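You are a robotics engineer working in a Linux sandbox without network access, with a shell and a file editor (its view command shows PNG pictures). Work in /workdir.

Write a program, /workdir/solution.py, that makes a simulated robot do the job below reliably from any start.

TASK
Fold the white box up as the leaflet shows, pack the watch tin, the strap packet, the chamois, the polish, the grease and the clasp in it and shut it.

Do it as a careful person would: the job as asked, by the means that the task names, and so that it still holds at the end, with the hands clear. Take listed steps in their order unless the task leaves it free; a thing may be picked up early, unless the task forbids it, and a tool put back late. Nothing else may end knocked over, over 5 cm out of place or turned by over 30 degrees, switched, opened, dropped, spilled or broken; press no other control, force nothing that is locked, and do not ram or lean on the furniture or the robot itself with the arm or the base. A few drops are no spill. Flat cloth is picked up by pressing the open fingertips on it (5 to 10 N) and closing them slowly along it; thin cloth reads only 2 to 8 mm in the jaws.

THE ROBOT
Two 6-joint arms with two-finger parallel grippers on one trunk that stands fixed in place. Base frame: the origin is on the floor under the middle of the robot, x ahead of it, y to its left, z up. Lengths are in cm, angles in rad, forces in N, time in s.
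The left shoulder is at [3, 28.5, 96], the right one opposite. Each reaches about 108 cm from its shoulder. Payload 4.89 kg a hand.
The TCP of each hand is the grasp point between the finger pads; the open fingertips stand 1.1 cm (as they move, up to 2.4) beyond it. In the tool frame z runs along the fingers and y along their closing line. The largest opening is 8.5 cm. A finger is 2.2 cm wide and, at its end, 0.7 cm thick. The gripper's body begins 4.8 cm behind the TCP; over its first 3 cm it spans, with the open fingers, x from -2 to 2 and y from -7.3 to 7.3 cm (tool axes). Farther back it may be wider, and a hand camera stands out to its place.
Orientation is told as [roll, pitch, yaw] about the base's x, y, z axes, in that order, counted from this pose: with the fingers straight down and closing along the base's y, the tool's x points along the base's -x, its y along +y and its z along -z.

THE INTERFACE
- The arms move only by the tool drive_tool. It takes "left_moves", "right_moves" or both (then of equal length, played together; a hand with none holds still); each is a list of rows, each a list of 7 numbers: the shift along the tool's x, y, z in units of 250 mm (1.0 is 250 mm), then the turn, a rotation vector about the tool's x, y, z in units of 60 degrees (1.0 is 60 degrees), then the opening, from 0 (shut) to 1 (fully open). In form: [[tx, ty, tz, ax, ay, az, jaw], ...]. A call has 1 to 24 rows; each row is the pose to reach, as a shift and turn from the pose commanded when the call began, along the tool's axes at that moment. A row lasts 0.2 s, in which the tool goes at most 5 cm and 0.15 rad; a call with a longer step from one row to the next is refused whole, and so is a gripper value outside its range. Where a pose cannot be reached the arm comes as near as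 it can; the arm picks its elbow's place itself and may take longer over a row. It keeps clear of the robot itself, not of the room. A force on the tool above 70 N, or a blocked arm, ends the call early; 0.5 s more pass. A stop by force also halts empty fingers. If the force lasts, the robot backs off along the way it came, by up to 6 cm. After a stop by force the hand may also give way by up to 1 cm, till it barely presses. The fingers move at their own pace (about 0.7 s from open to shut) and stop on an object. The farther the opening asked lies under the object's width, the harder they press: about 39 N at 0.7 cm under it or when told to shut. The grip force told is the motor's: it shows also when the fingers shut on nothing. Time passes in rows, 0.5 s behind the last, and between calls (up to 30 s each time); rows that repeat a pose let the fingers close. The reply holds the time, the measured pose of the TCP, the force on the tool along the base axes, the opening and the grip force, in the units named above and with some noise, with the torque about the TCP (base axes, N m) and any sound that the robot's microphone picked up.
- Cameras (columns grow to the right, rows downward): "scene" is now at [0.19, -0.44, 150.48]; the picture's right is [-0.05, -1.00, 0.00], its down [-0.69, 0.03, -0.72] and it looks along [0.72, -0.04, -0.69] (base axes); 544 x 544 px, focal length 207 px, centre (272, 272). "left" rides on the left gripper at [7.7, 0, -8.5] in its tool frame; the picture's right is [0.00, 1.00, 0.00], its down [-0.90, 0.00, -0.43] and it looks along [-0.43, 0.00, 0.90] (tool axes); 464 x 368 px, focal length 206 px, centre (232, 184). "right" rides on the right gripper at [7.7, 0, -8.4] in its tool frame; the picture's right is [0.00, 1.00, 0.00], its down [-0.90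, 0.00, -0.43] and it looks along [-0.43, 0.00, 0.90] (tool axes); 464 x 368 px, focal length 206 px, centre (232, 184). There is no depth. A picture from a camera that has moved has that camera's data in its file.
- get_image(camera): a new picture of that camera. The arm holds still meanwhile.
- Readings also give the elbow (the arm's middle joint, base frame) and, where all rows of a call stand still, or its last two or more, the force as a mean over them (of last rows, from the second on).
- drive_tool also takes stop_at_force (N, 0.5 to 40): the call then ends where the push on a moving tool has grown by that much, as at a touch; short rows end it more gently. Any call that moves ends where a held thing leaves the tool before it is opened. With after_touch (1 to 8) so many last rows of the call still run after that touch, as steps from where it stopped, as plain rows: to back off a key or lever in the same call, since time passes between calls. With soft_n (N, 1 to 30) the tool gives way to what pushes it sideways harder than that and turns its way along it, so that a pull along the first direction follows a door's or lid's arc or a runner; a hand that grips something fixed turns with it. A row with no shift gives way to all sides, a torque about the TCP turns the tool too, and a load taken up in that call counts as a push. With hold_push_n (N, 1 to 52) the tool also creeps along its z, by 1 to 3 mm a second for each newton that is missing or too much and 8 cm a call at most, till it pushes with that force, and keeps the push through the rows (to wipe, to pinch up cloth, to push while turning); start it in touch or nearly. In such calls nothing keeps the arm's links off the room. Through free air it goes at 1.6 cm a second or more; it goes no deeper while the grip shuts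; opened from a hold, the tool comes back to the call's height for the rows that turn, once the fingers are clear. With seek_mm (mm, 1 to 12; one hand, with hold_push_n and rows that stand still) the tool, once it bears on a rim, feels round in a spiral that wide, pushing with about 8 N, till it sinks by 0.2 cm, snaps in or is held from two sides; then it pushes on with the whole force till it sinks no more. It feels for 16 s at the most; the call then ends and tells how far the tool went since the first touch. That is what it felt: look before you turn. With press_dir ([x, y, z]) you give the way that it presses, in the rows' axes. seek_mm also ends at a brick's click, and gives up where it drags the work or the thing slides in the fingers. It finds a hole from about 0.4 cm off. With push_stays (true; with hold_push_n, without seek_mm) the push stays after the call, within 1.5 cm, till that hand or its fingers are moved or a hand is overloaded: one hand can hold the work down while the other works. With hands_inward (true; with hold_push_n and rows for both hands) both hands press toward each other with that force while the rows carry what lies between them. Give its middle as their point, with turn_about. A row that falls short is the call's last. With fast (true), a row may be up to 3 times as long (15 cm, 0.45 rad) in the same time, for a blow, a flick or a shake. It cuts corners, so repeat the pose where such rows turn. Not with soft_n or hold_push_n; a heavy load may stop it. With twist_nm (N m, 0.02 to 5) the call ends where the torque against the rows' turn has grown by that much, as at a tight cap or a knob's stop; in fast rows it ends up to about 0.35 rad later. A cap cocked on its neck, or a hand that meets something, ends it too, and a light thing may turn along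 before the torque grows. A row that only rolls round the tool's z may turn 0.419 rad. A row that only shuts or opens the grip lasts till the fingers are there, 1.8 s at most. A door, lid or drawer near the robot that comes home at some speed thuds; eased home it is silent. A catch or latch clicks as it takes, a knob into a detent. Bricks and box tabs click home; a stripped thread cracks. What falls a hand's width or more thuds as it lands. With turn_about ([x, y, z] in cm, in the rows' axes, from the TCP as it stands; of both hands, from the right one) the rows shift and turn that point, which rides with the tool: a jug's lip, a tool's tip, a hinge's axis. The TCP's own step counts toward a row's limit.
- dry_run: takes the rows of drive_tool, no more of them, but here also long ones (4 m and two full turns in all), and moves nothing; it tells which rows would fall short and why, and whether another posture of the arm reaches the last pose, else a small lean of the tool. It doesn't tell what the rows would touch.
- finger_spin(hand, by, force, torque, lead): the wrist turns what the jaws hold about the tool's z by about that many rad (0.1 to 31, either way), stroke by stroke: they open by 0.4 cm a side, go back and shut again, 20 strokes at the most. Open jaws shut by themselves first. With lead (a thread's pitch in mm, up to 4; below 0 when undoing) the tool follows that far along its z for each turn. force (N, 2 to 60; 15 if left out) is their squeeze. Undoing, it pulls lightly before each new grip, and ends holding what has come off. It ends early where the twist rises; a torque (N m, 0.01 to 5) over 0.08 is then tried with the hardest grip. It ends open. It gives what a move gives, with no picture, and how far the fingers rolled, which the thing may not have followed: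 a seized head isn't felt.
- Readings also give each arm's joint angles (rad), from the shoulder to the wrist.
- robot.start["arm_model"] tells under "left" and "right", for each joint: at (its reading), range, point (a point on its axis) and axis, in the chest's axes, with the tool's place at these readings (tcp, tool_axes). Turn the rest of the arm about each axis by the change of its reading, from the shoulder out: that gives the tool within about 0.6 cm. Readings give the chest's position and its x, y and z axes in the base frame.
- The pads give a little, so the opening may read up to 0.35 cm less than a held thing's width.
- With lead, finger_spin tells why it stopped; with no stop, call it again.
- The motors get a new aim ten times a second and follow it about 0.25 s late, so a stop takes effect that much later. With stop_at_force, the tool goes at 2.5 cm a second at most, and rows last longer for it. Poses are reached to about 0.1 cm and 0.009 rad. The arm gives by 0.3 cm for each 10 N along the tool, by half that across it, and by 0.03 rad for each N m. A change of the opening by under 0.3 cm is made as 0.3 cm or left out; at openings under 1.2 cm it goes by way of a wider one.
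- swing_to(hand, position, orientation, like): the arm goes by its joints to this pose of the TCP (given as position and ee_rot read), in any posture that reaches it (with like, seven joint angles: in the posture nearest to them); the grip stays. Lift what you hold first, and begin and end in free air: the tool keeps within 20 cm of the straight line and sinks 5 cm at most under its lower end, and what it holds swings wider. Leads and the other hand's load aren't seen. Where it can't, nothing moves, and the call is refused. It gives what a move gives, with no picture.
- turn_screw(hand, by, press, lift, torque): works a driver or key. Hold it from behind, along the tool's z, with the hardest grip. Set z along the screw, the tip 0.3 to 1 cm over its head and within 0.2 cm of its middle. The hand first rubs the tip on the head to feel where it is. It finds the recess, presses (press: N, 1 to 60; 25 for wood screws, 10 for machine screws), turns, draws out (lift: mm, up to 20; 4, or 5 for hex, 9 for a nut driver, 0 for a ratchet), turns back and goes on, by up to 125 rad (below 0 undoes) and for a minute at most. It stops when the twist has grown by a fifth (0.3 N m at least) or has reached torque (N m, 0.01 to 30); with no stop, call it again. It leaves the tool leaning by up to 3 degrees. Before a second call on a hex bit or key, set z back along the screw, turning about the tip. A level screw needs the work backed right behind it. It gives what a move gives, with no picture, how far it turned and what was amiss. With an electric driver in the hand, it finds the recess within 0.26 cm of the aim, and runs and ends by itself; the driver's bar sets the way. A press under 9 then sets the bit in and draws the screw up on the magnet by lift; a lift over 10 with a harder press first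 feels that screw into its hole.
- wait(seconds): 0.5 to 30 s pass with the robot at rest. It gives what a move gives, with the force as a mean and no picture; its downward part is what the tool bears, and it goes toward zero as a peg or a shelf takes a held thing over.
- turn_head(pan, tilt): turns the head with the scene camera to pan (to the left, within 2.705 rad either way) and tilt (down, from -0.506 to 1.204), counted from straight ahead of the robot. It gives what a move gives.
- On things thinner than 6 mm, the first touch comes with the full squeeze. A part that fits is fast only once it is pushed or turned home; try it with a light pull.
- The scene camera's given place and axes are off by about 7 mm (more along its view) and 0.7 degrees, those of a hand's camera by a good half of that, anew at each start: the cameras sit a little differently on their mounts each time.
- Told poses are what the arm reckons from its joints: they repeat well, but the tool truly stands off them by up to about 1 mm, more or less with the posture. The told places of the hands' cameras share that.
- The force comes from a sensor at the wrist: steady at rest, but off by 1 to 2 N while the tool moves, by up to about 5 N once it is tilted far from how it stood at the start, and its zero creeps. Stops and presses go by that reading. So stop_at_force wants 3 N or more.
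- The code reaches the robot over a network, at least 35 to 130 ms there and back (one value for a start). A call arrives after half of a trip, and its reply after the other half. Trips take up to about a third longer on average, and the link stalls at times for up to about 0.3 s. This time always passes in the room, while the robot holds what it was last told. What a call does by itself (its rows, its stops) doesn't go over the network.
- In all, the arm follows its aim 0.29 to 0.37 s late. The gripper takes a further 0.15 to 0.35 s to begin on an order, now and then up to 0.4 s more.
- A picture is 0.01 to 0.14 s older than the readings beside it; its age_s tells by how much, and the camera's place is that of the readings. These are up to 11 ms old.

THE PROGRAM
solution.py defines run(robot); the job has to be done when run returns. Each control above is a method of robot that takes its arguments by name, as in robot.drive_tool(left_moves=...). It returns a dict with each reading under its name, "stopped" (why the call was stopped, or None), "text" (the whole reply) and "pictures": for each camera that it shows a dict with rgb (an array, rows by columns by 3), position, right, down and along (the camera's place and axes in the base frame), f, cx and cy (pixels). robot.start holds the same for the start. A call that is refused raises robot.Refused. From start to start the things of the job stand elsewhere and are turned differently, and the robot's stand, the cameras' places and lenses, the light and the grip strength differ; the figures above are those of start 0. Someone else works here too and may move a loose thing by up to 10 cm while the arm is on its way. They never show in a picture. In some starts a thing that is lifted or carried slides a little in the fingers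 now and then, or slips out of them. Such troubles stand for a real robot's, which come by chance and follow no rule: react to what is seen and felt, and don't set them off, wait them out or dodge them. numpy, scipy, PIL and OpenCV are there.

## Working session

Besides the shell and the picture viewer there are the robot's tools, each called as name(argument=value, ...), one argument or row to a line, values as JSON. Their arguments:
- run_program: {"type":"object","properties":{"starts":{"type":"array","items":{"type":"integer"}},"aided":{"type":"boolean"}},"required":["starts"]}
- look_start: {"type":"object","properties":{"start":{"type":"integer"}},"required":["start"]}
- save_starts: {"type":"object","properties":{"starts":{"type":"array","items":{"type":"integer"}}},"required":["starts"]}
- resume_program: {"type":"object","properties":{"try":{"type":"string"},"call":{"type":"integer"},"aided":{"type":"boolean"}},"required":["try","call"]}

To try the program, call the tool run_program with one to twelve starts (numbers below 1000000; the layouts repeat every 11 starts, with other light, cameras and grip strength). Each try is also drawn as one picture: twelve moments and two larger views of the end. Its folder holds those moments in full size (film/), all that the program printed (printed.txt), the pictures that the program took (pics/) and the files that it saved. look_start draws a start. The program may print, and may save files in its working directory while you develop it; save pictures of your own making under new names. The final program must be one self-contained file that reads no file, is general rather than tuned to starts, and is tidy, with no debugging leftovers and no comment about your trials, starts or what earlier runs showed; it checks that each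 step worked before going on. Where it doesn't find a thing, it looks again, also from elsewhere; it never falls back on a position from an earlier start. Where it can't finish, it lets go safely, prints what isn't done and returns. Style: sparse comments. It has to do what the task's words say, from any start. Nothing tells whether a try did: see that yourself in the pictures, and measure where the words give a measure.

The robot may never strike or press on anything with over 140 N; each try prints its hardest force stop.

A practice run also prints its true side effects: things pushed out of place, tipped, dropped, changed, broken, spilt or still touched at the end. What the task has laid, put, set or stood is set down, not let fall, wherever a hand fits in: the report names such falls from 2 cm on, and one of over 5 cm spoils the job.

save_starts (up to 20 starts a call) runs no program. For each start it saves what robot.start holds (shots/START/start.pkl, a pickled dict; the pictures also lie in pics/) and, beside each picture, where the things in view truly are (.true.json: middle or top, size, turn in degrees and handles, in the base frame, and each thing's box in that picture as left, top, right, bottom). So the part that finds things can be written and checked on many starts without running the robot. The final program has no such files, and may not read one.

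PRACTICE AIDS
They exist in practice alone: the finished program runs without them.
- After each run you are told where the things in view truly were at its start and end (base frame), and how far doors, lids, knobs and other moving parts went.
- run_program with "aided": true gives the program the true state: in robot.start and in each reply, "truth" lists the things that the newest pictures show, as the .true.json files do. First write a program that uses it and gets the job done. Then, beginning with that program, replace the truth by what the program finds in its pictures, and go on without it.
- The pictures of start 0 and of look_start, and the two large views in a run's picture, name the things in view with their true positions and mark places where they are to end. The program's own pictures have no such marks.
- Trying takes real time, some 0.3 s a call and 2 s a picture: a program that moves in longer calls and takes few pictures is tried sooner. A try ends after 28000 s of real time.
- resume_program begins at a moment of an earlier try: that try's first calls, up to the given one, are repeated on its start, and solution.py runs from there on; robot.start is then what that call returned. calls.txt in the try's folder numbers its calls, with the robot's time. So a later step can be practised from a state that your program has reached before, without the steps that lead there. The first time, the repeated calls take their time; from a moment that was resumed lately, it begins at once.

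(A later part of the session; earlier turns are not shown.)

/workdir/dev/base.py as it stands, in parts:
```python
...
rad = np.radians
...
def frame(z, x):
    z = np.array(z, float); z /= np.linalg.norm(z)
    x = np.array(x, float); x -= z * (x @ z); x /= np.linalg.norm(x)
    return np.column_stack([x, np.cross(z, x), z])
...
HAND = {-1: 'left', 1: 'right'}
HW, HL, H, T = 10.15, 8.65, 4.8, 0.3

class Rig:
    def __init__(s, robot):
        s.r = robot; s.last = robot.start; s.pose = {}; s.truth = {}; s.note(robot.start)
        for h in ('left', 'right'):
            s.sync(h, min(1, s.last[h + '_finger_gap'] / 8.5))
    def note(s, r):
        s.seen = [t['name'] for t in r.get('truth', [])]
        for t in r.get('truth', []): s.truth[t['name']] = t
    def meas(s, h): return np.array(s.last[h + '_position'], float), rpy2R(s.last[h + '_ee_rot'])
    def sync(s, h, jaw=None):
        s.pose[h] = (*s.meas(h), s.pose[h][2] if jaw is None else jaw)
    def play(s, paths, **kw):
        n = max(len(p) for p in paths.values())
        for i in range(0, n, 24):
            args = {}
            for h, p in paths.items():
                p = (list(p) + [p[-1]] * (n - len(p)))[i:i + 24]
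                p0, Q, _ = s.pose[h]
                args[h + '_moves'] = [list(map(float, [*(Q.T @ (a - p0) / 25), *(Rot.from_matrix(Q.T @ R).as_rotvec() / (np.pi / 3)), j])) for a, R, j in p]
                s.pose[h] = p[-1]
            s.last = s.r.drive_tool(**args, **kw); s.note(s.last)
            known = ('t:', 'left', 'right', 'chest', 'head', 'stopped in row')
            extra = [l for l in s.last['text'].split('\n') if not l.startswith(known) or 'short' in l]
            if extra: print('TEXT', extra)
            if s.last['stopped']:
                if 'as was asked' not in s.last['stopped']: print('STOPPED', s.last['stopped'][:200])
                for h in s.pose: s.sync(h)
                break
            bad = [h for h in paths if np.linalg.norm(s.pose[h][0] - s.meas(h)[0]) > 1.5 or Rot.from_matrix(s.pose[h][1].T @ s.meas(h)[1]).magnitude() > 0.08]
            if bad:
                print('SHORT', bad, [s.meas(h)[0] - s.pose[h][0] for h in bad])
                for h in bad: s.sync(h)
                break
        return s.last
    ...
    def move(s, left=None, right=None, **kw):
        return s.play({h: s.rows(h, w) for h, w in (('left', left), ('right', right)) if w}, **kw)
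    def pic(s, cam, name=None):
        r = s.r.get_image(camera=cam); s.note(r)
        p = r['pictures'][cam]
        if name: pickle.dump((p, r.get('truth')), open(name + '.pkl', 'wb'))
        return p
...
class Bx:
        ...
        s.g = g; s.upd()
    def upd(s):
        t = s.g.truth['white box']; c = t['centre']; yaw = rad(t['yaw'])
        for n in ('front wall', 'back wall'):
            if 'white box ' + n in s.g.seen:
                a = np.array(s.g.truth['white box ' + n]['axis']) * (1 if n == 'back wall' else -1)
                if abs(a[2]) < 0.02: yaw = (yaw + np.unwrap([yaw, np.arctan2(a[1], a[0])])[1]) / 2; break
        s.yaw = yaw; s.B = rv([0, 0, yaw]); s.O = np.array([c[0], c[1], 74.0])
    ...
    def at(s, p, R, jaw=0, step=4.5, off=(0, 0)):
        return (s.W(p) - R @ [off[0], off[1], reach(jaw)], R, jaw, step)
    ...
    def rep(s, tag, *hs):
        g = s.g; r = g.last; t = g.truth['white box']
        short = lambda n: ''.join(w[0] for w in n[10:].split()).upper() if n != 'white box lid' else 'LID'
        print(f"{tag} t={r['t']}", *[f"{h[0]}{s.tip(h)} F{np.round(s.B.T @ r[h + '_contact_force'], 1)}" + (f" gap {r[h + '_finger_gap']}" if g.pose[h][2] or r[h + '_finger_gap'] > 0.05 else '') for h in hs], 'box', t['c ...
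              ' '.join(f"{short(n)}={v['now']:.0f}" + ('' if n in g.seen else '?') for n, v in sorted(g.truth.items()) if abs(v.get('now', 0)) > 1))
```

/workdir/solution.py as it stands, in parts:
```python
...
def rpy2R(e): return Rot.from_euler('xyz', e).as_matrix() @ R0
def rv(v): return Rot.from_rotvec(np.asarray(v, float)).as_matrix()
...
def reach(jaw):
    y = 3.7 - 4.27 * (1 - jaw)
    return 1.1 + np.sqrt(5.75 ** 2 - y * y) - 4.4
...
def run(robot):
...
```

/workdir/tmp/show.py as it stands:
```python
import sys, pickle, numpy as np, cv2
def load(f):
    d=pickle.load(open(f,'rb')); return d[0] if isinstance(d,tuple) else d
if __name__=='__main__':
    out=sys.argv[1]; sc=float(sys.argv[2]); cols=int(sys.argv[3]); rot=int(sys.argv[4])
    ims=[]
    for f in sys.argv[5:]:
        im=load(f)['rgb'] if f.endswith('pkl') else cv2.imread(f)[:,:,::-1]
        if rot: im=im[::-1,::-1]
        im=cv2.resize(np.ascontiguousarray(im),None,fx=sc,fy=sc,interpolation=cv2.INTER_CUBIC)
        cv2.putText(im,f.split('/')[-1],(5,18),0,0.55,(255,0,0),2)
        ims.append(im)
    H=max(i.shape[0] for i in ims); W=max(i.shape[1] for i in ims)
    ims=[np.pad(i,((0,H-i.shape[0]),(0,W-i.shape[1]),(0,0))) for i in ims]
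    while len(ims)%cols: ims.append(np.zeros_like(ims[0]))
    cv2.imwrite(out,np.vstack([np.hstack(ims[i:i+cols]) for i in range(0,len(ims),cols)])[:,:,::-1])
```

```bash
cd /workdir; for r in runs/00[2-9]* runs/01*; do echo $r: $(ls $r | tr '\n' ' '); done; cat tmp/ortho.py
```

```text
runs/002_start0: calls.txt film film.png pics printed.txt s.pkl solution.py v0.pkl v1.pkl v10.pkl v2.pkl v3.pkl v4.pkl v5.pkl v6.pkl v7.pkl v8.pkl v9.pkl
runs/003_start0: calls.txt film film.png pics printed.txt s.pkl solution.py v0.pkl v1.pkl v10.pkl v11.pkl v12.pkl v13.pkl v14.pkl v15.pkl v16.pkl v17.pkl v2.pkl v3.pkl v4.pkl v5.pkl v6.pkl v7.pkl v8.pkl v9.pkl
runs/004_start0: a.pkl b.pkl c.pkl calls.txt d.pkl film film.png pics printed.txt solution.py
runs/005_start0: a.pkl b.pkl c.pkl calls.txt d.pkl film film.png pics printed.txt solution.py
runs/006_start0: a.pkl b.pkl c.pkl calls.txt d.pkl film film.png pics printed.txt solution.py
runs/007_start0: c.pkl calls.txt d.pkl film film.png pics printed.txt solution.py
runs/008_start0: c.pkl calls.txt d.pkl film film.png pics printed.txt solution.py
runs/009_start0: c.pkl calls.txt d.pkl e.pkl film film.png pics printed.txt solution.py
runs/010_start0: c.pkl calls.txt d.pkl film film.png pics printed.txt solution.py
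runs/010_start1: c.pkl calls.txt d.pkl film film.png pics printed.txt solution.py
runs/010_start6: c.pkl calls.txt d.pkl film film.png pics printed.txt solution.py
runs/011_start0: c.pkl calls.txt d.pkl film film.png pics printed.txt solution.py
runs/012_start6: a-1.pkl a1.pkl calls.txt film film.png pics printed.txt s-1.pkl s0.pkl s1.pkl solution.py
runs/012_start8: a-1.pkl a1.pkl calls.txt film film.png pics printed.txt s-1.pkl s0.pkl s1.pkl solution.py
import pickle, numpy as np, cv2, sys
def ortho(p, c, yaw, u0,u1,v0,v1, z, sc):
    # image right = +u (box x), image up = +v (box y)
    us=np.arange(u0,u1,1/sc); vs=np.arange(v1,v0,-1/sc)
    U,V=np.meshgrid(us,vs)
    cs,sn=np.cos(yaw),np.sin(yaw)
    P=np.stack([c[0]+cs*U-sn*V,c[1]+sn*U+cs*V,np.full_like(U,z)],-1)-p['position']
    d=P@p['along']
    mx=(P@p['right']/d*p['f']+p['cx']-0.5).astype(np.float32); my=(P@p['down']/d*p['f']+p['cy']-0.5).astype(np.float32)
    mx[d<1]=-100
    return cv2.remap(p['rgb'],mx,my,cv2.INTER_CUBIC)
if __name__=='__main__':
    ims=[]
    for k in [7,10,16]:
        p=pickle.load(open(f'runs/003_start0/v{k}.pkl','rb'))[0]
        im=ortho(p,[75.9,-7.0],np.radians(-23),-17,17,-21,36,74.3,16)
        ims.append(im)
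    cv2.imwrite('tmp/m2.png',np.hstack(ims)[:,:,::-1])
```

```bash
cd /workdir; python3 tmp/show.py tmp/m.png 0.9 4 0 runs/003_start0/v{0,1,2,3,4,5,6,7}.pkl; python3 tmp/ortho.py
```

```text
(no output)
```

View /workdir/tmp/m.png

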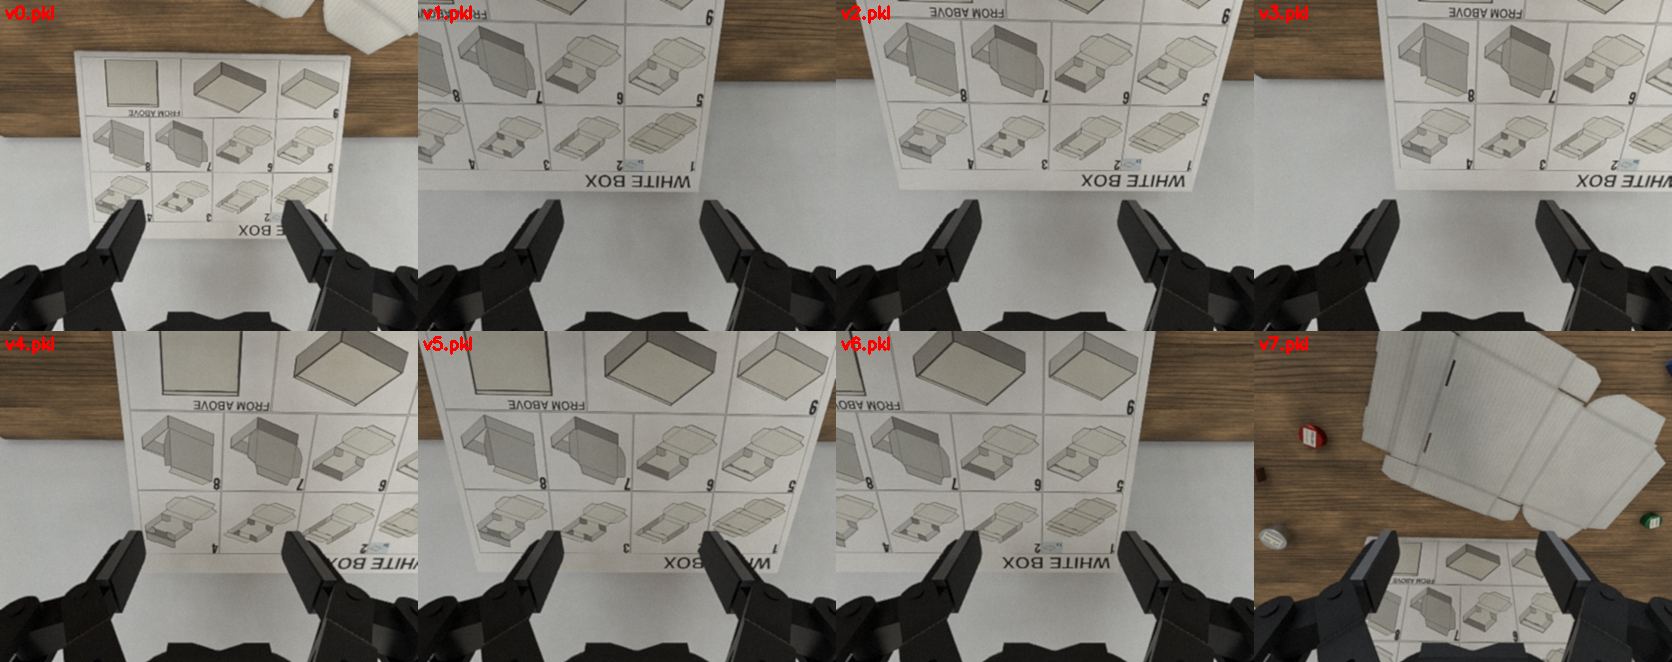

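View /workdir/tmp/m2.png

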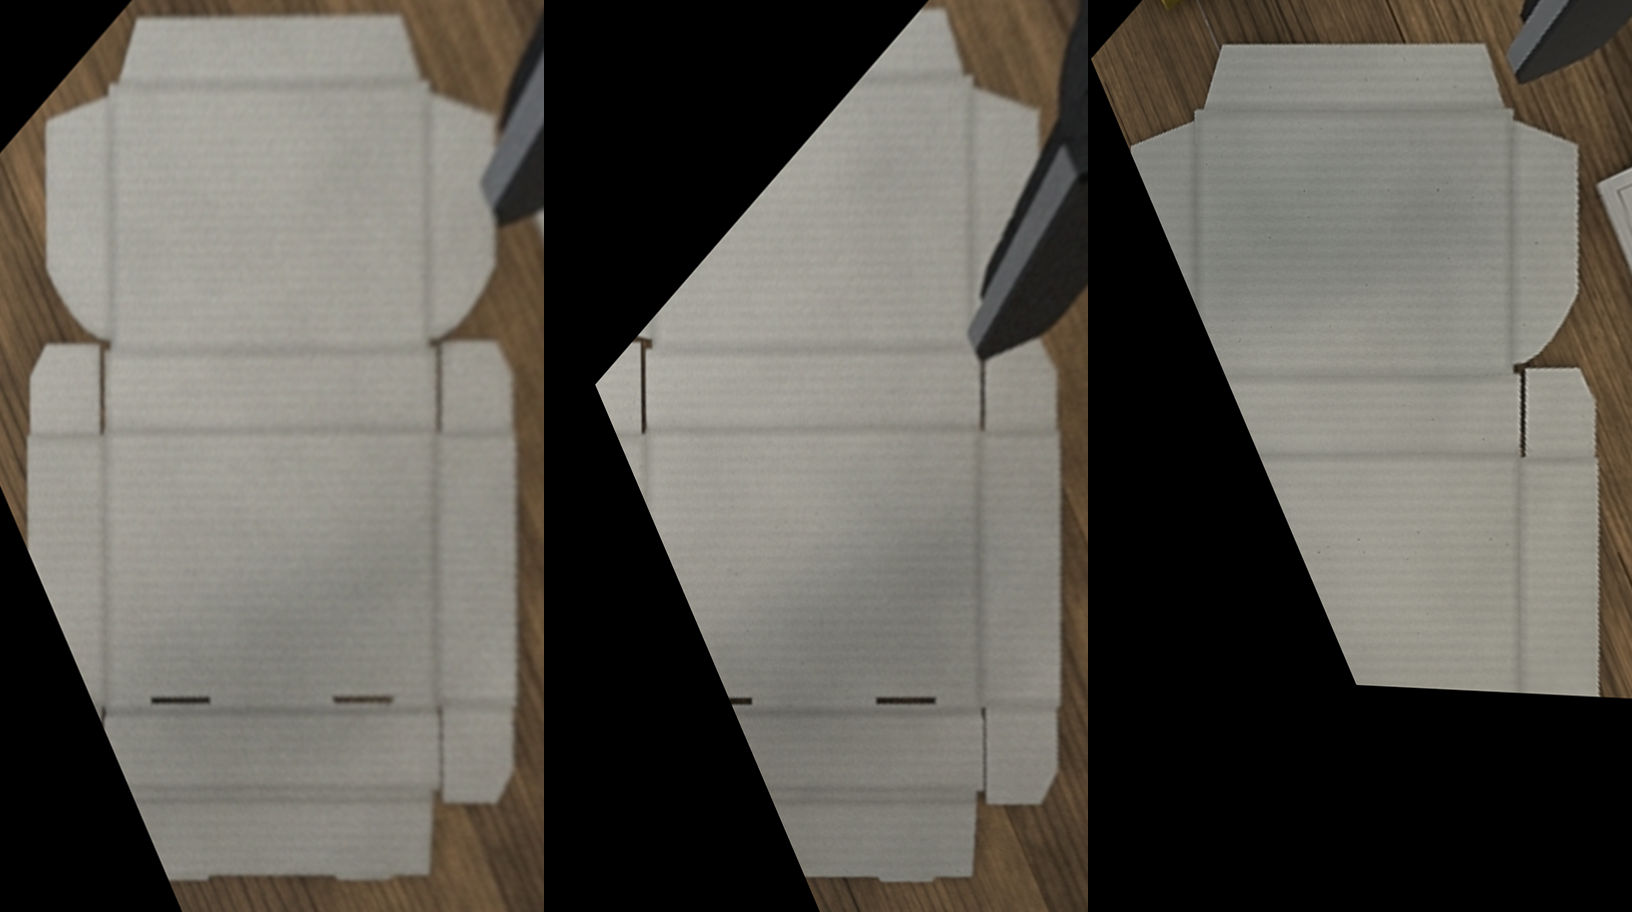

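```bash
cd /workdir; python3 -c "
import pickle, numpy as np
np.set_printoptions(suppress=True, precision=2, linewidth=200)
d=pickle.load(open('shots/0/start.pkl','rb'))
for h in ('left','right'):
    m=d['arm_model'][h]
    for k in range(7): print(h,k,m['at'][k],m['range'][k],m['point'][k],m['axis'][k])
    print(m['tcp'],m['tool_axes'])
"; cat runs/012_start6/printed.txt | head -12 | cut -c1-250
```

```text
left 0 0.22201 [-2.96706, 2.96706] [6.0, 42.0, 0.0] [0.0, 0.0, -1.0]
left 1 0.49009 [-1.65806, 1.95477] [2.96, 28.54, 0.0] [0.2202, 0.9755, 0.0]
left 2 0.0 [0.0, 0.0] [2.96, 28.54, 0.0] [0.0, 0.0, 0.0]
left 3 1.38754 [0.03491, 2.86234] [25.36, 36.91, 37.5] [0.2202, 0.9755, 0.0]
left 4 1.87623 [-1.15192, 4.76475] [61.81, 28.68, 25.65] [-0.2202, -0.9755, 0.0]
left 5 1.57132 [-2.96706, 2.96706] [59.02, 16.29, 25.65] [0.9755, -0.2202, -0.0015]
left 6 0.22131 [-3.05433, 3.05433] [68.76, 14.1, 15.63] [0.0014, -0.0008, 1.0]
[68.74, 14.11, 1.43] [[-1.0, 0.0007, 0.0014], [0.0007, 1.0, 0.0008], [-0.0014, 0.0008, -1.0]]
right 0 -0.12619 [-2.96706, 2.96706] [6.0, -42.0, 0.0] [0.0, 0.0, 1.0]
right 1 -0.12252 [-1.65806, 1.95477] [7.74, -28.31, 0.0] [0.1259, 0.992, 0.0]
right 2 0.0 [0.0, 0.0] [7.74, -28.31, 0.0] [0.0, 0.0, 0.0]
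right 3 1.91794 [0.03491, 2.86234] [0.93, -40.65, 42.18] [0.1259, 0.992, 0.0]
right 4 1.79594 [-1.15192, 4.76475] [38.84, -45.46, 33.45] [-0.1259, -0.992, 0.0]
right 5 1.57149 [-2.96706, 2.96706] [40.44, -32.86, 33.45] [-0.992, 0.1259, -0.0006]
right 6 -0.12601 [-3.05433, 3.05433] [50.37, -34.13, 23.46] [0.0005, -0.0008, -1.0]
[50.38, -34.14, 9.25] [[-1.0, 0.0002, -0.0005], [0.0002, 1.0, -0.0008], [0.0005, -0.0008, -1.0]]
press t=5.0 l[-6.02 19.06  0.58] F[0.3 1.  0.6] r[2.96 0.99 0.6 ] F[-0.1  1.6  2. ] box [79.2, -5.7, 74.1] -6.0  
dragged t=10.4 l[ 2.04 13.78  0.59] F[-0.2  2.9  1.7] r[-11.42  -1.12   0.56] F[0.2 2.4 1.8] box [74.7, -10.0, 74.1] -21.0  
TEXT ['stops so far: 1, the hardest at 80 N']
STOPPED stopped in row 5 (right hand): the force on the tool passed its limit at 80 N (the readings are from after the stop) (hand on the other arm); the commanded pose is now the measured one
held t=13.3 r[-10.32  -1.05   6.69] F[-1.2  0.8 -1.3] gap 0.84 box [74.7, -10.0, 74.2] -21.0  
TEXT ['stops so far: 2, the hardest at 84 N']
STOPPED stopped in row 6 (left hand): the force on the tool passed its limit at 84 N (the readings are from after the stop) (hand on the other arm); the commanded pose is now the measured one
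side top t=15.1 l[-10.07   1.74   5.3 ] F[ 1.7  2.7 -0.2] gap 0.13 box [74.7, -10.0, 74.2] -21.0  
side top t=17.7 l[-9.98  1.88  5.36] F[ 0.4  1.2 -0.8] box [74.7, -10.0, 74.2] -21.0  
TEXT ['stops so far: 3, the hardest at 84 N']
STOPPED stopped in row 5 (left hand): the force on the tool passed its limit at 83 N (the readings are from after the stop) (hand on the other arm); the commanded pose is now the measured one
side free t=19.1 l[-8.9  -1.14  5.09] F[ 1.2  3.  -1.6] box [74.7, -10.0, 74.2] -21.0  
```

View /workdir/runs/011_start0/film.png

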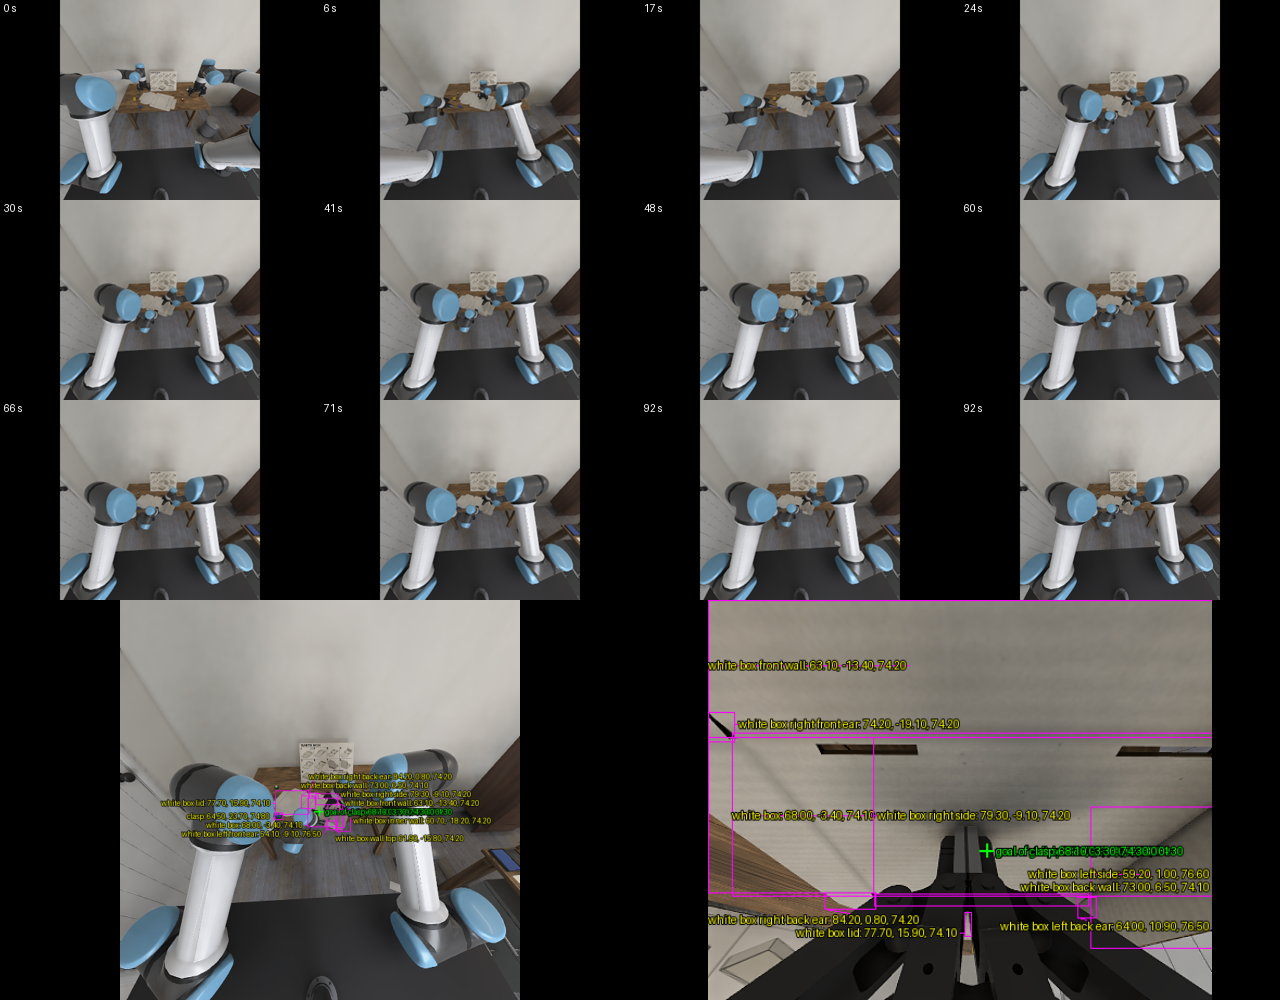

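```bash
cd /workdir; cat > tmp/lay.py <<'E'
import pickle, numpy as np, cv2, json, glob
half=[(9.8,-18.7),(9.8,-13.8),(14.2,-13.8),(15,-12.3),(15,12.3),(14.2,13.8),(9.9,13.8),(12.3,15.3),(13.8,18.5),(13.8,27.6),(9.7,29.2),(9.3,29.7),(8.3,34)]
OUT=np.array(half+[(-u,v) for u,v in half[::-1]])
EDGE=[59,59,63,59,59,63,59,59,59,63,59]
def tr(P,c,yaw):
    cs,sn=np.cos(yaw),np.sin(yaw); return P@np.array([[cs,sn],[-sn,cs]])+c
S=4.2
def px(P): return np.c_[(62-P[:,1])*S,(116-P[:,0])*S].astype(np.int32)
ims=[]
for k in range(11):
    T={}
    for f in glob.glob(f'shots/{k}/pics/*.true.json'):
        d=json.load(open(f))
        for t in (d if isinstance(d,list) else d['things']): T[t['name']]=t
    im=np.full((int(76*S),int(124*S),3),255,np.uint8)
    b=T['white box']
    cv2.polylines(im,[px(tr(OUT,b['centre'][:2],np.radians(b['yaw'])))],1,(0,0,0),1)
    cv2.polylines(im,[px(tr(OUT,[EDGE[k]+3.6,b['centre'][1]*0+0],-np.pi/2))],1,(255,150,0),1)
    cv2.line(im,(0,int((116-EDGE[k])*S)),(2000,int((116-EDGE[k])*S)),(0,100,200))
    n=0
    for nm,t in T.items():
        if nm.startswith('white'): continue
        a,bb=t['size'][0]/2,t['size'][1]/2
        cv2.fillPoly(im,[px(tr(np.array([[a,bb],[-a,bb],[-a,-bb],[a,-bb]]),t['centre'][:2],np.radians(t['yaw'])))],(0,0,255) if 'leaf' not in nm else (0,200,0))
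        cv2.putText(im,nm[:3],tuple(px(np.array([t['centre'][:2]]))[0]+[8,-8]),0,0.4,(0,0,0)); n+=1
    cv2.putText(im,f'{k} n={n}',(4,16),0,0.5,(0,0,0)); cv2.rectangle(im,(0,0),(im.shape[1]-1,im.shape[0]-1),(0,0,0))
    ims.append(im)
ims.append(ims[0]*0)
cv2.imwrite('tmp/m.png',np.vstack([np.hstack(ims[i:i+3]) for i in range(0,12,3)]))
E
python3 tmp/lay.py
```

```text
(no output)
```

View /workdir/tmp/m.png

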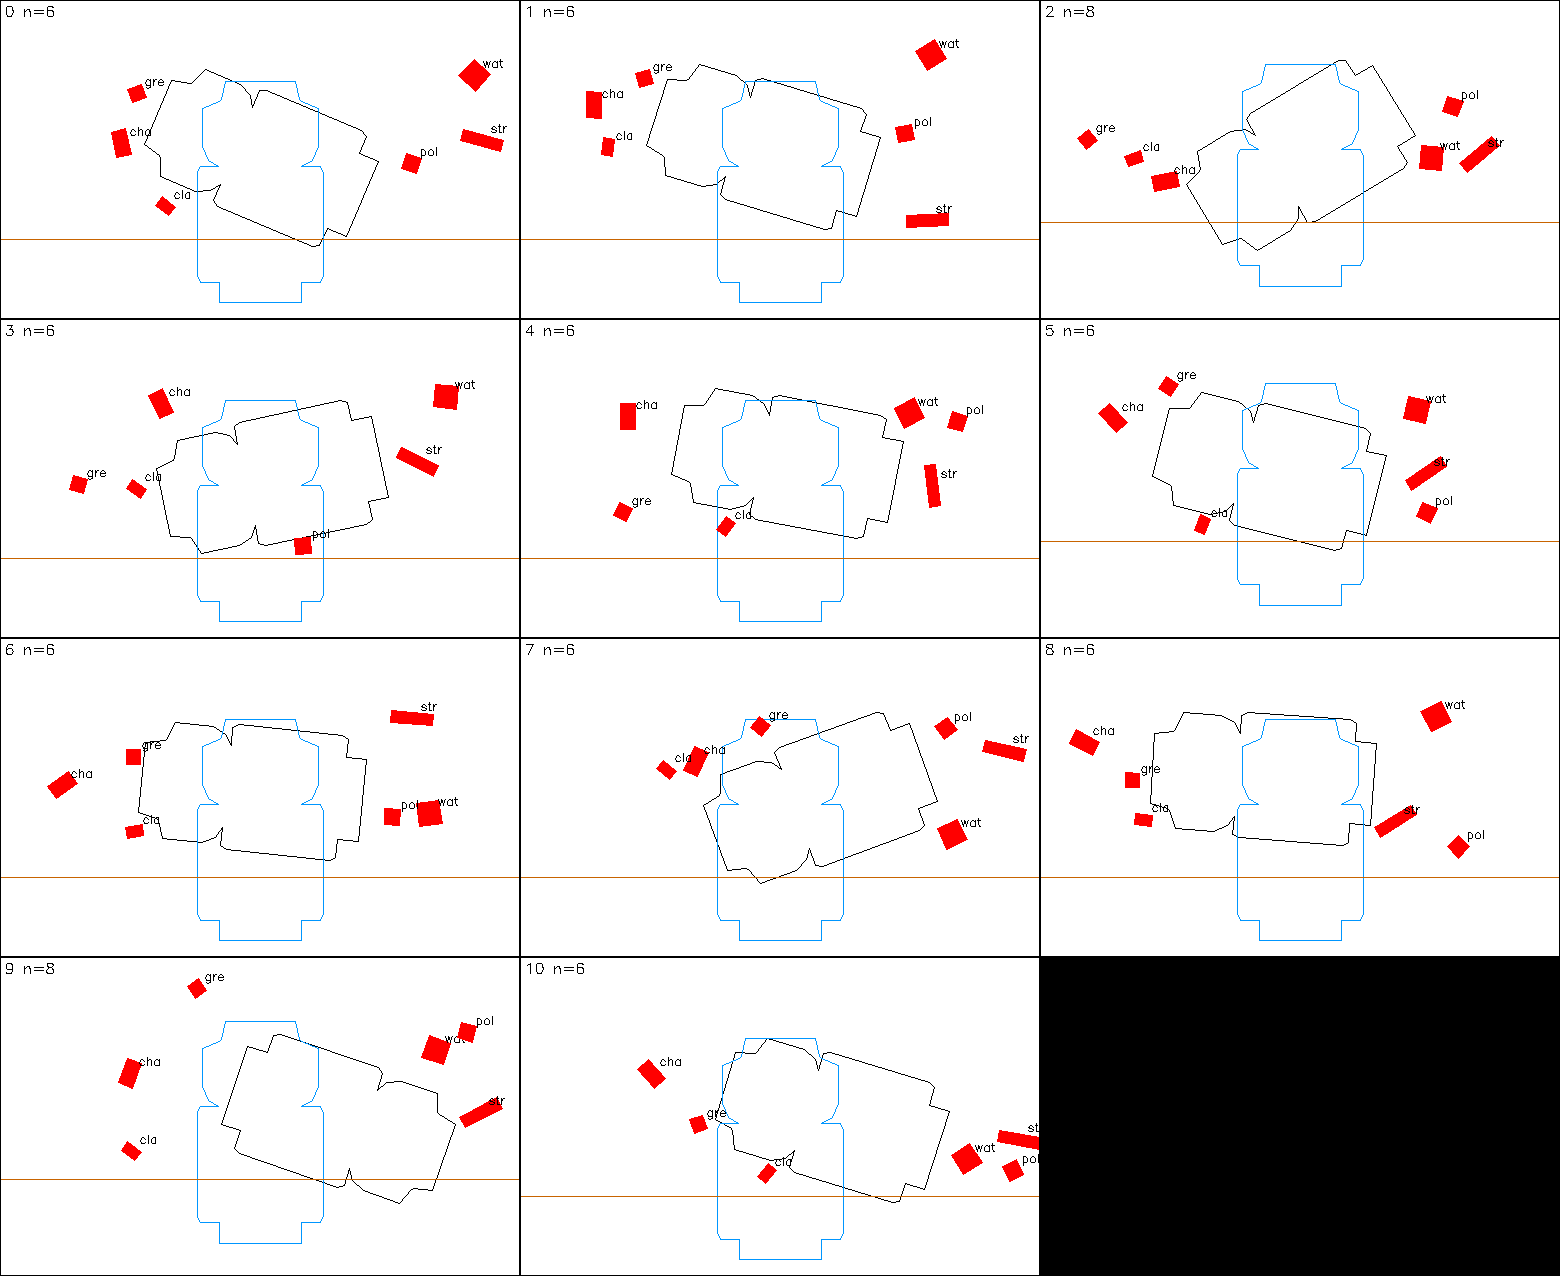

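```bash
cd /workdir; cat > dev/guard.py <<'E'

IDX = [0, 1, 3, 4, 5, 6]
class Chain:
    def __init__(s, m, chest):
        s.a = np.array([m['axis'][k] for k in IDX], float); s.a /= np.linalg.norm(s.a, axis=1)[:, None]
        s.p = np.array([m['point'][k] for k in IDX], float) + chest
        s.q0 = np.array([m['at'][k] for k in IDX]); s.lo, s.hi = np.array([m['range'][k] for k in IDX]).T
        s.tcp = np.array(m['tcp']) + chest; s.R = Rot.from_matrix(np.array(m['tool_axes']).T).as_matrix()
    def fk(s, q):
        Qs = Rot.from_rotvec(s.a * (q - s.q0)[:, None]).as_matrix()
        R = np.eye(3); t = np.zeros(3); pts = []; axs = []
        for a, p, Q in zip(s.a, s.p, Qs):
            pts.append(R @ p + t); axs.append(R @ a)
            t = R @ (p - Q @ p) + t; R = R @ Q
        return R @ s.tcp + t, R @ s.R, np.array(pts), np.array(axs)
    def ik(s, p, R, q):
        for it in range(40):
            P, Q, pts, axs = s.fk(q)
            e = np.r_[p - P, 30 * Rot.from_matrix(R @ Q.T).as_rotvec()]
            if np.linalg.norm(e) < 0.03: break
            J = np.vstack([np.cross(axs, P - pts).T, 30 * axs.T])
            dq = np.linalg.solve(J.T @ J + 0.5 * np.eye(6), J.T @ e)
            q = np.clip(q + dq * min(1, 0.3 / np.abs(dq).max()), s.lo, s.hi)
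        return q, np.linalg.norm(e)
    def balls(s, q, jaw):
        P, R, pts, axs = s.fk(q); out = []
        def seg(a, b, r, n): out.extend([*(a + (b - a) * f), r] for f in np.linspace(0, 1, n))
        w3 = P - R[:, 2] * 24.2; side = (pts[4] - pts[3]) / np.linalg.norm(pts[4] - pts[3]); d = (w3 - pts[4]) / 10
        seg(pts[2] - side * 3, pts[2] + side * 15, 6.3, 4); seg(pts[2], pts[3], 4.3, 9)
        seg(pts[3] - side * 2, pts[4], 4.2, 5); seg(pts[4] - d * 2.5, w3, 4.2, 5)
        seg(w3 - R[:, 2] * 2.5, P - R[:, 2] * 10.5, 4.0, 6)
        seg(P + R @ [7.7, 0, -10], P + R @ [4, 0, -12], 3.0, 2)
        g = 4.27 * jaw
        for k in (-1, 1):
            seg(P + R @ [0, k * (g + 0.2), reach(jaw) - 0.8], P + R @ [0, k * (g + 0.4), reach(jaw) - 4], 1.1, 4)
            seg(P + R @ [0, k * (g + 1.6), reach(jaw) - 5.3], P + R @ [0, k * (4.2 + 1.2 * jaw), -6.6], 1.9, 3)
        seg(P + R @ [0, -3, -7], P + R @ [0, 3, -7], 2.1, 3)
        return np.array(out)

class Guard:
    def __init__(s, robot, fake=False):
        s.r = robot; s.start = robot.start; s.last = robot.start; s.fake = fake; s.n = 0; s.least = 99
        s.c = {h: Chain(s.start['arm_model'][h], np.array(s.start['chest position'])) for h in ('left', 'right')} if 'arm_model' in s.start else None
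    def __getattr__(s, k):
        def f(**kw):
            r = getattr(s.r, k)(**kw)
            if 'left_position' in r: s.last = r
            return r
        return f
    def drive_tool(s, **kw):
        if s.c:
            q = {h: np.array(s.last[h + '_joint angles'])[IDX] for h in s.c}; jaw = {h: s.last[h + '_finger_gap'] / 8.5 for h in s.c}
            base = {h: (np.array(s.last[h + '_position']), rpy2R(s.last[h + '_ee_rot'])) for h in s.c}
            n = len(kw.get('left_moves') or kw['right_moves']); worst = (99,)
            for i in range(n):
                for h in s.c:
                    if h + '_moves' in kw:
                        row = np.array(kw[h + '_moves'][i]); p, R = base[h]; jaw[h] = row[6]
                        old = q[h]
                        q[h], e = s.c[h].ik(p + R @ row[:3] * 25, R @ rv(row[3:6] * np.pi / 3), q[h])
                        if e > 0.5: raise Abort(f'guard: {h} row {i} unreachable {e:.1f} q={q[h]}')
                        if np.abs(q[h] - old).max() > 0.45: print('guard: fast joint', h, i, q[h] - old)
                A, B = (s.c[h].balls(q[h], jaw[h]) for h in s.c)
                D = np.linalg.norm(A[:, None, :3] - B[None, :, :3], axis=2) - A[:, None, 3] - B[None, :, 3]
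                k = np.unravel_index(D.argmin(), D.shape); worst = min(worst, (D.min(), i, A[k[0]], B[k[1]]), key=lambda w: w[0])
            s.least = min(s.least, worst[0])
            if worst[0] < 1.5: print('guard: clearance %.1f row %d' % worst[:2], worst[2], worst[3])
            if worst[0] < -0.5 and not s.fake: raise Abort('guard: arms would collide')
            if s.fake: kw['q'] = q
        s.last = s.r.drive_tool(**kw)
        return s.last
E
cat > dev/fake.py <<'E'
import sys, pickle, copy, numpy as np, importlib.util, json, glob
from scipy.spatial.transform import Rotation as Rot
spec=importlib.util.spec_from_file_location('sol','/workdir/solution.py'); sol=importlib.util.module_from_spec(spec); spec.loader.exec_module(sol)
class Fake:
    fake=True
    def __init__(s,k):
        s.start=pickle.load(open(f'/workdir/shots/{k}/start.pkl','rb'))
        T={}
        for f in glob.glob(f'/workdir/shots/{k}/pics/*.true.json'):
            d=json.load(open(f))
            for t in (d if isinstance(d,list) else d['things']): T[t['name']]=t
        s.start['truth']=list(T.values()); s.s=dict(s.start); s.s.pop('truth'); s.s['text']=''; s.s['stopped']=None; s.calls=0
    def drive_tool(s,q=None,**kw):
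        s.s=dict(s.s); s.calls+=1
        for h in ('left','right'):
            if h+'_moves' in kw:
                rows=np.array(kw[h+'_moves']); assert len(rows)<=24
                d=np.diff(np.vstack([np.zeros(3),rows[:,:3]]),axis=0)*25
                assert np.linalg.norm(d,axis=1).max()<=5.001,'long step'
                Rs=Rot.from_rotvec(np.vstack([np.zeros(3),rows[:,3:6]])*np.pi/3)
                assert (Rs[1:]*Rs[:-1].inv()).magnitude().max()<=0.1501,'long turn'
                p=np.array(s.s[h+'_position']); R=sol.rpy2R(s.s[h+'_ee_rot']); row=rows[-1]
                s.s[h+'_position']=list(p+R@row[:3]*25)
                s.s[h+'_ee_rot']=list(Rot.from_matrix(R@sol.rv(row[3:6]*np.pi/3)@sol.R0).as_euler('xyz'))
                s.s[h+'_finger_gap']=round(row[6]*8.5,2)
                if q: s.s[h+'_joint angles']=list(np.insert(q[h],2,0))
                n=len(rows)
        s.s['t']=round(s.s['t']+0.2*n+0.7,1)
        return s.s
    def wait(s,seconds): s.s['t']+=seconds; return s.s
    def turn_head(s,**kw): return s.s
    def get_image(s,camera): return {'pictures':s.start['pictures']}
import os; os.chdir('/tmp')
for k in sys.argv[1:]:
    f=Fake(int(k)); print('== start',k); sol.run(f); print('t',f.s['t'],'calls',f.calls)
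E
python3 -c "
import pickle
d=pickle.load(open('/workdir/shots/0/start.pkl','rb')); print(list(d.keys()))"
```

```text
['stopped', 'text', 't', 'left_position', 'left_ee_rot', 'left_contact_force', 'left_torque', 'left_finger_gap', 'left_grasp_force', 'left_joint angles', 'left_elbow', 'right_position', 'right_ee_rot', 'right_contact_force', 'right_torque', 'right_finger_gap', 'right_grasp_force', 'right_joint angles', 'right_elbow', 'chest position', 'chest axes', 'head pan, tilt', 'pictures', 'arm_model']
```

```bash
cd /workdir; python3 - <<'E'
import pickle,re
d=pickle.load(open('shots/0/start.pkl','rb'))
s=open('dev/guard.py').read()
s=s.replace("s.c = {h: Chain(s.start['arm_model'][h], np.array(s.start['chest position'])) for h in ('left', 'right')} if 'arm_model' in s.start else None","s.c = {h: Chain(s.start.get('arm_model', AM)[h], np.array(s.start['chest position'])) for h in ('left', 'right')}")
s=s.replace("s.fake = fake;","s.fake = getattr(type(robot), 'fake', False);").replace("def __init__(s, robot, fake=False)","def __init__(s, robot)")
s="\nAM = "+repr({h:d['arm_model'][h] for h in ('left','right')})+s
open('dev/guard.py','w').write(s)
s=open('dev/base.py').read()
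s=s.replace("class Rig:","class Abort(Exception): pass\n\nclass Rig:")
s=s.replace("known = ('t:', 'left', 'right', 'chest', 'head', 'stopped in row')","known = ('t:', 'left', 'right', 'chest', 'head', 'stopped in row', 'stops so far')")
s=s.replace("if 'as was asked' not in s.last['stopped']: print('STOPPED', s.last['stopped'][:200])\n                for h in s.pose: s.sync(h)","for h in s.pose: s.sync(h)\n                if 'as was asked' not in s.last['stopped']: raise Abort(s.last['stopped'][:200])")
s=s.replace("                print('SHORT', bad, [s.meas(h)[0] - s.pose[h][0] for h in bad])\n                for h in bad: s.sync(h)\n                break","                raise Abort(f'SHORT {bad} {[s.meas(h)[0] - s.pose[h][0] for h in bad]}')")
s=s.replace("            bad = [h","            if 'hold_push_n' in kw:\n                for h in paths: s.sync(h)\n            bad = [h")
s=s.replace("    def upd(s):\n","    def upd(s):\n        if s.g.r.fake and hasattr(s, 'O'): return\n")
open('dev/base.py','w').write(s)
E
cat > dev/fold.py <<'E'

def lift(g, h, dz=8, jaw=None):
    p, R, j = g.pose[h]
    return (p + [0, 0, dz], R, j if jaw is None else jaw, 4.5)

def drag(g, b, goal, yaw1, push=8):
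    s = -1 if np.sin(b.yaw + np.pi / 2) > -0.05 else 1
    pts = {HAND[s]: np.array([7.0 * s, 20, 0]), HAND[-s]: np.array([-6.0 * s, 2, 0])}
    Rs = {HAND[k]: frame([0.1, 0.1 * k, -1], [-1, 0, 0]) for k in (-1, 1)}
    g.move(**{h: [b.at(p + [0, 0, 10], Rs[h]), b.at(p + [0, 0, 1.5], Rs[h]), b.at(p + [0, 0, 0.4], Rs[h], step=0.4)] for h, p in pts.items()})
    dy = (yaw1 - b.yaw + np.pi) % (2 * np.pi) - np.pi
    rows = {h: [] for h in pts}
    n = 24
    for k in range(1, n + 1):
        f = np.clip((k - 4) / (n - 5), 0, 1)
        O = b.O + (np.r_[goal, 74.0] - b.O) * min(1, f * 1.4); B = rv([0, 0, b.yaw + dy * f])
        for h, p in pts.items():
            rows[h].append((O + B @ (p + [0, 0, 0.4]) - Rs[h][:, 2] * reach(0), Rs[h], 0))
    g.play(rows, hold_push_n=push)
    if g.r.fake: b.O, b.B, b.yaw = O, B, yaw1
    b.upd(); b.rep('dragged', 'left', 'right')
    g.move(**{h: [lift(g, h, 8)] for h in pts})

def hold_R(b, s, tilt=15): return b.R([-s * np.sin(rad(tilt)), 0, -np.cos(rad(tilt))], [s, 0, 0])
def holder(b, s, u=2.5, v=1.5, n=22):
    R = hold_R(b, s); z = T + 0.2
    return [b.at([s * u, v, 9], R), b.at([s * u, v, z + 0.6], R, step=3), b.at([s * u, v, z - 0.033 * n], R, step=0.5)]

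def side_pt(s, a, r, v):
    a = rad(a)
    return [s * (HW + r * np.cos(a) + 0.15 * np.sin(a)), v, 0.15 + r * np.sin(a) - 0.15 * np.cos(a)]

def fold_side(g, b, s, top=140, dwell=0):
    h = HAND[s]
    R = b.R([-s * 0.5, 0, -0.866], [s, 0, 0]); off = (-1.1, 0)
    w = [b.at([s * 17, -7, 9], R, off=off), b.at([s * 17, -7, 1], R, off=off)]
    w += [b.at([s * 16.5, -7, -1.5], R, off=off, step=1.5), b.at([s * 15.3, -7, -2], R, off=off, step=1), b.at([s * 14.2, -7, -1], R, off=off, step=1)]
    w += [b.at(side_pt(s, a, 3.7, -7), R, off=off, step=1) for a in np.arange(0, top + 1, 10)]
    g.move(**{h: w}); b.rep('side top', h)
    if dwell: g.wait(dwell); b.rep('side top', h)
    g.move(**{h: [b.at(side_pt(s, a, 4.2, -7), R, off=off, step=2) for a in np.arange(top - 20, 39, -20)] + [b.at([s * 17, -7, 9], R)]})
    g.pic('scene'); b.rep('side free')

def fold_ear(g, b, s, e, top=150, side=72):
    h = HAND[s]
    up = np.array([s * np.cos(rad(side)), 0, np.sin(rad(side))]); out = np.array([s * np.sin(rad(side)), 0, -np.cos(rad(side))]); al = np.array([0, e, 0])
    R = b.R(-up, out)
    root = np.array([s * HW, e * 8.2, 0.15]) + up * 2.3
    def pt(a, r=3.8, gap=0):
        a = rad(a); d = al * np.cos(a) - out * np.sin(a); n = out * np.cos(a) + al * np.sin(a)
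        return root + d * r + n * (0.15 + gap) + out * 1.1 * np.clip(3 * np.cos(a), -1, 1) + al * 0.75 * np.clip(3 * np.sin(a), -1, 1)
    w = [b.at(pt(0, gap=2.5) + up * 5, R), b.at(pt(0, gap=2.5), R), b.at(pt(0, gap=0.5), R, step=2)] + [b.at(pt(a), R, step=1.5) for a in np.arange(15, top + 1, 15)]
    g.move(**{h: w}); b.rep('ear top', h)
    g.move(**{h: [b.at(pt(top - 25, gap=0.5), R, step=2), b.at(pt(top - 25, gap=0.5) + up * 6, R, step=2), b.at([s * 15, e * 6, 9], R)]})
    g.pic('scene'); b.rep('ear free')

LAY = {(76, -7): (59, -4), (79, -3): (59, -4), (82, -6): (63, 0), (79, -10): (59, 0), (81, -9): (59, -8), (78, 0): (63, 0), (79, -6): (59, -2), (80, -16): (59, -15), (82, 1): (59, -4), (79, -12): (63, 0), (75, -19): (59, -15)}
def layout(b):
    k = min(LAY, key=lambda k: np.hypot(*(b.O[:2] - k)))
    return list(LAY).index(k), *LAY[k]
def swap(g, b, s):
    g.move(**{HAND[s]: holder(b, s)})
    g.move(**{HAND[-s]: [lift(g, HAND[-s], 9)]})
def run(robot):
    try: job(Rig(Guard(robot)))
    except Abort as e: print('ABORT', e)
E
cat > dev/t1.py <<'E'

def job(g):
    b = Bx(g); k, edge, y = layout(b)
    g.r.turn_head(pan=0, tilt=0.9)
    drag(g, b, [edge + 3.6, y], -np.pi / 2)
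    g.pic('scene', 's0'); b.upd()
    if np.hypot(b.O[0] - edge - 3.6, 10 * (b.yaw + np.pi / 2)) > 0.8: drag(g, b, [edge + 3.6, b.O[1]], -np.pi / 2)
    g.pic('scene'); b.upd()
    g.move(right=holder(b, 1)); b.rep('held', 'right')
    fold_side(g, b, -1, 130, 0)
    swap(g, b, -1); b.upd()
    fold_side(g, b, 1, 130 if k == 6 else 150, 10 if k == 6 else 0)
    g.pic('left', 'a')
    fold_ear(g, b, 1, -1, 135)
    fold_ear(g, b, 1, 1, 165)
    g.pic('left', 'b'); g.pic('right', 'c')
E
cat > mk.sh <<'E'
#!/bin/sh
cd /workdir; cat dev/base.py dev/guard.py dev/fold.py "$@" > solution.py
E
chmod +x mk.sh; ./mk.sh dev/t1.py; python3 dev/fake.py 6 8 2>&1 | cut -c1-200 | grep -v "^side\|^ear"
```

```text
== start 6
TEXT ['']
TEXT ['']
dragged t=8.8 l[-7.  20.   0.4] F[0. 0. 0.] r[6.  2.  0.4] F[0. 0. 0.] box [79.2, -5.7, 74.1] -6.0  
TEXT ['']
TEXT ['']
held t=14.2 r[ 2.5   1.5  -0.23] F[0. 0. 0.] box [79.2, -5.7, 74.1] -6.0  
TEXT ['']
TEXT ['']
TEXT ['']
TEXT ['']
TEXT ['']
TEXT ['']
TEXT ['']
TEXT ['']
TEXT ['']
TEXT ['']
TEXT ['']
TEXT ['']
t 59.8 calls 16
== start 8
TEXT ['']
TEXT ['']
dragged t=9.0 l[-7.  20.   0.4] F[0. 0. 0.] r[6.  2.  0.4] F[0. 0. 0.] box [82.5, 1.3, 74.1] -4.0  
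TEXT ['']
TEXT ['']
held t=14.4 r[ 2.5   1.5  -0.23] F[0. 0. 0.] box [82.5, 1.3, 74.1] -4.0  
TEXT ['']
TEXT ['']
TEXT ['']
TEXT ['']
TEXT ['']
TEXT ['']
TEXT ['']
TEXT ['']
TEXT ['']
TEXT ['']
TEXT ['']
TEXT ['']
t 50.6 calls 16
```

```bash
cd /workdir; sed -i "s/if not l.startswith(known) or 'short' in l/if l and (not l.startswith(known) or 'short' in l)/" dev/base.py; ./mk.sh dev/t1.py
```

```text
(no output)
```

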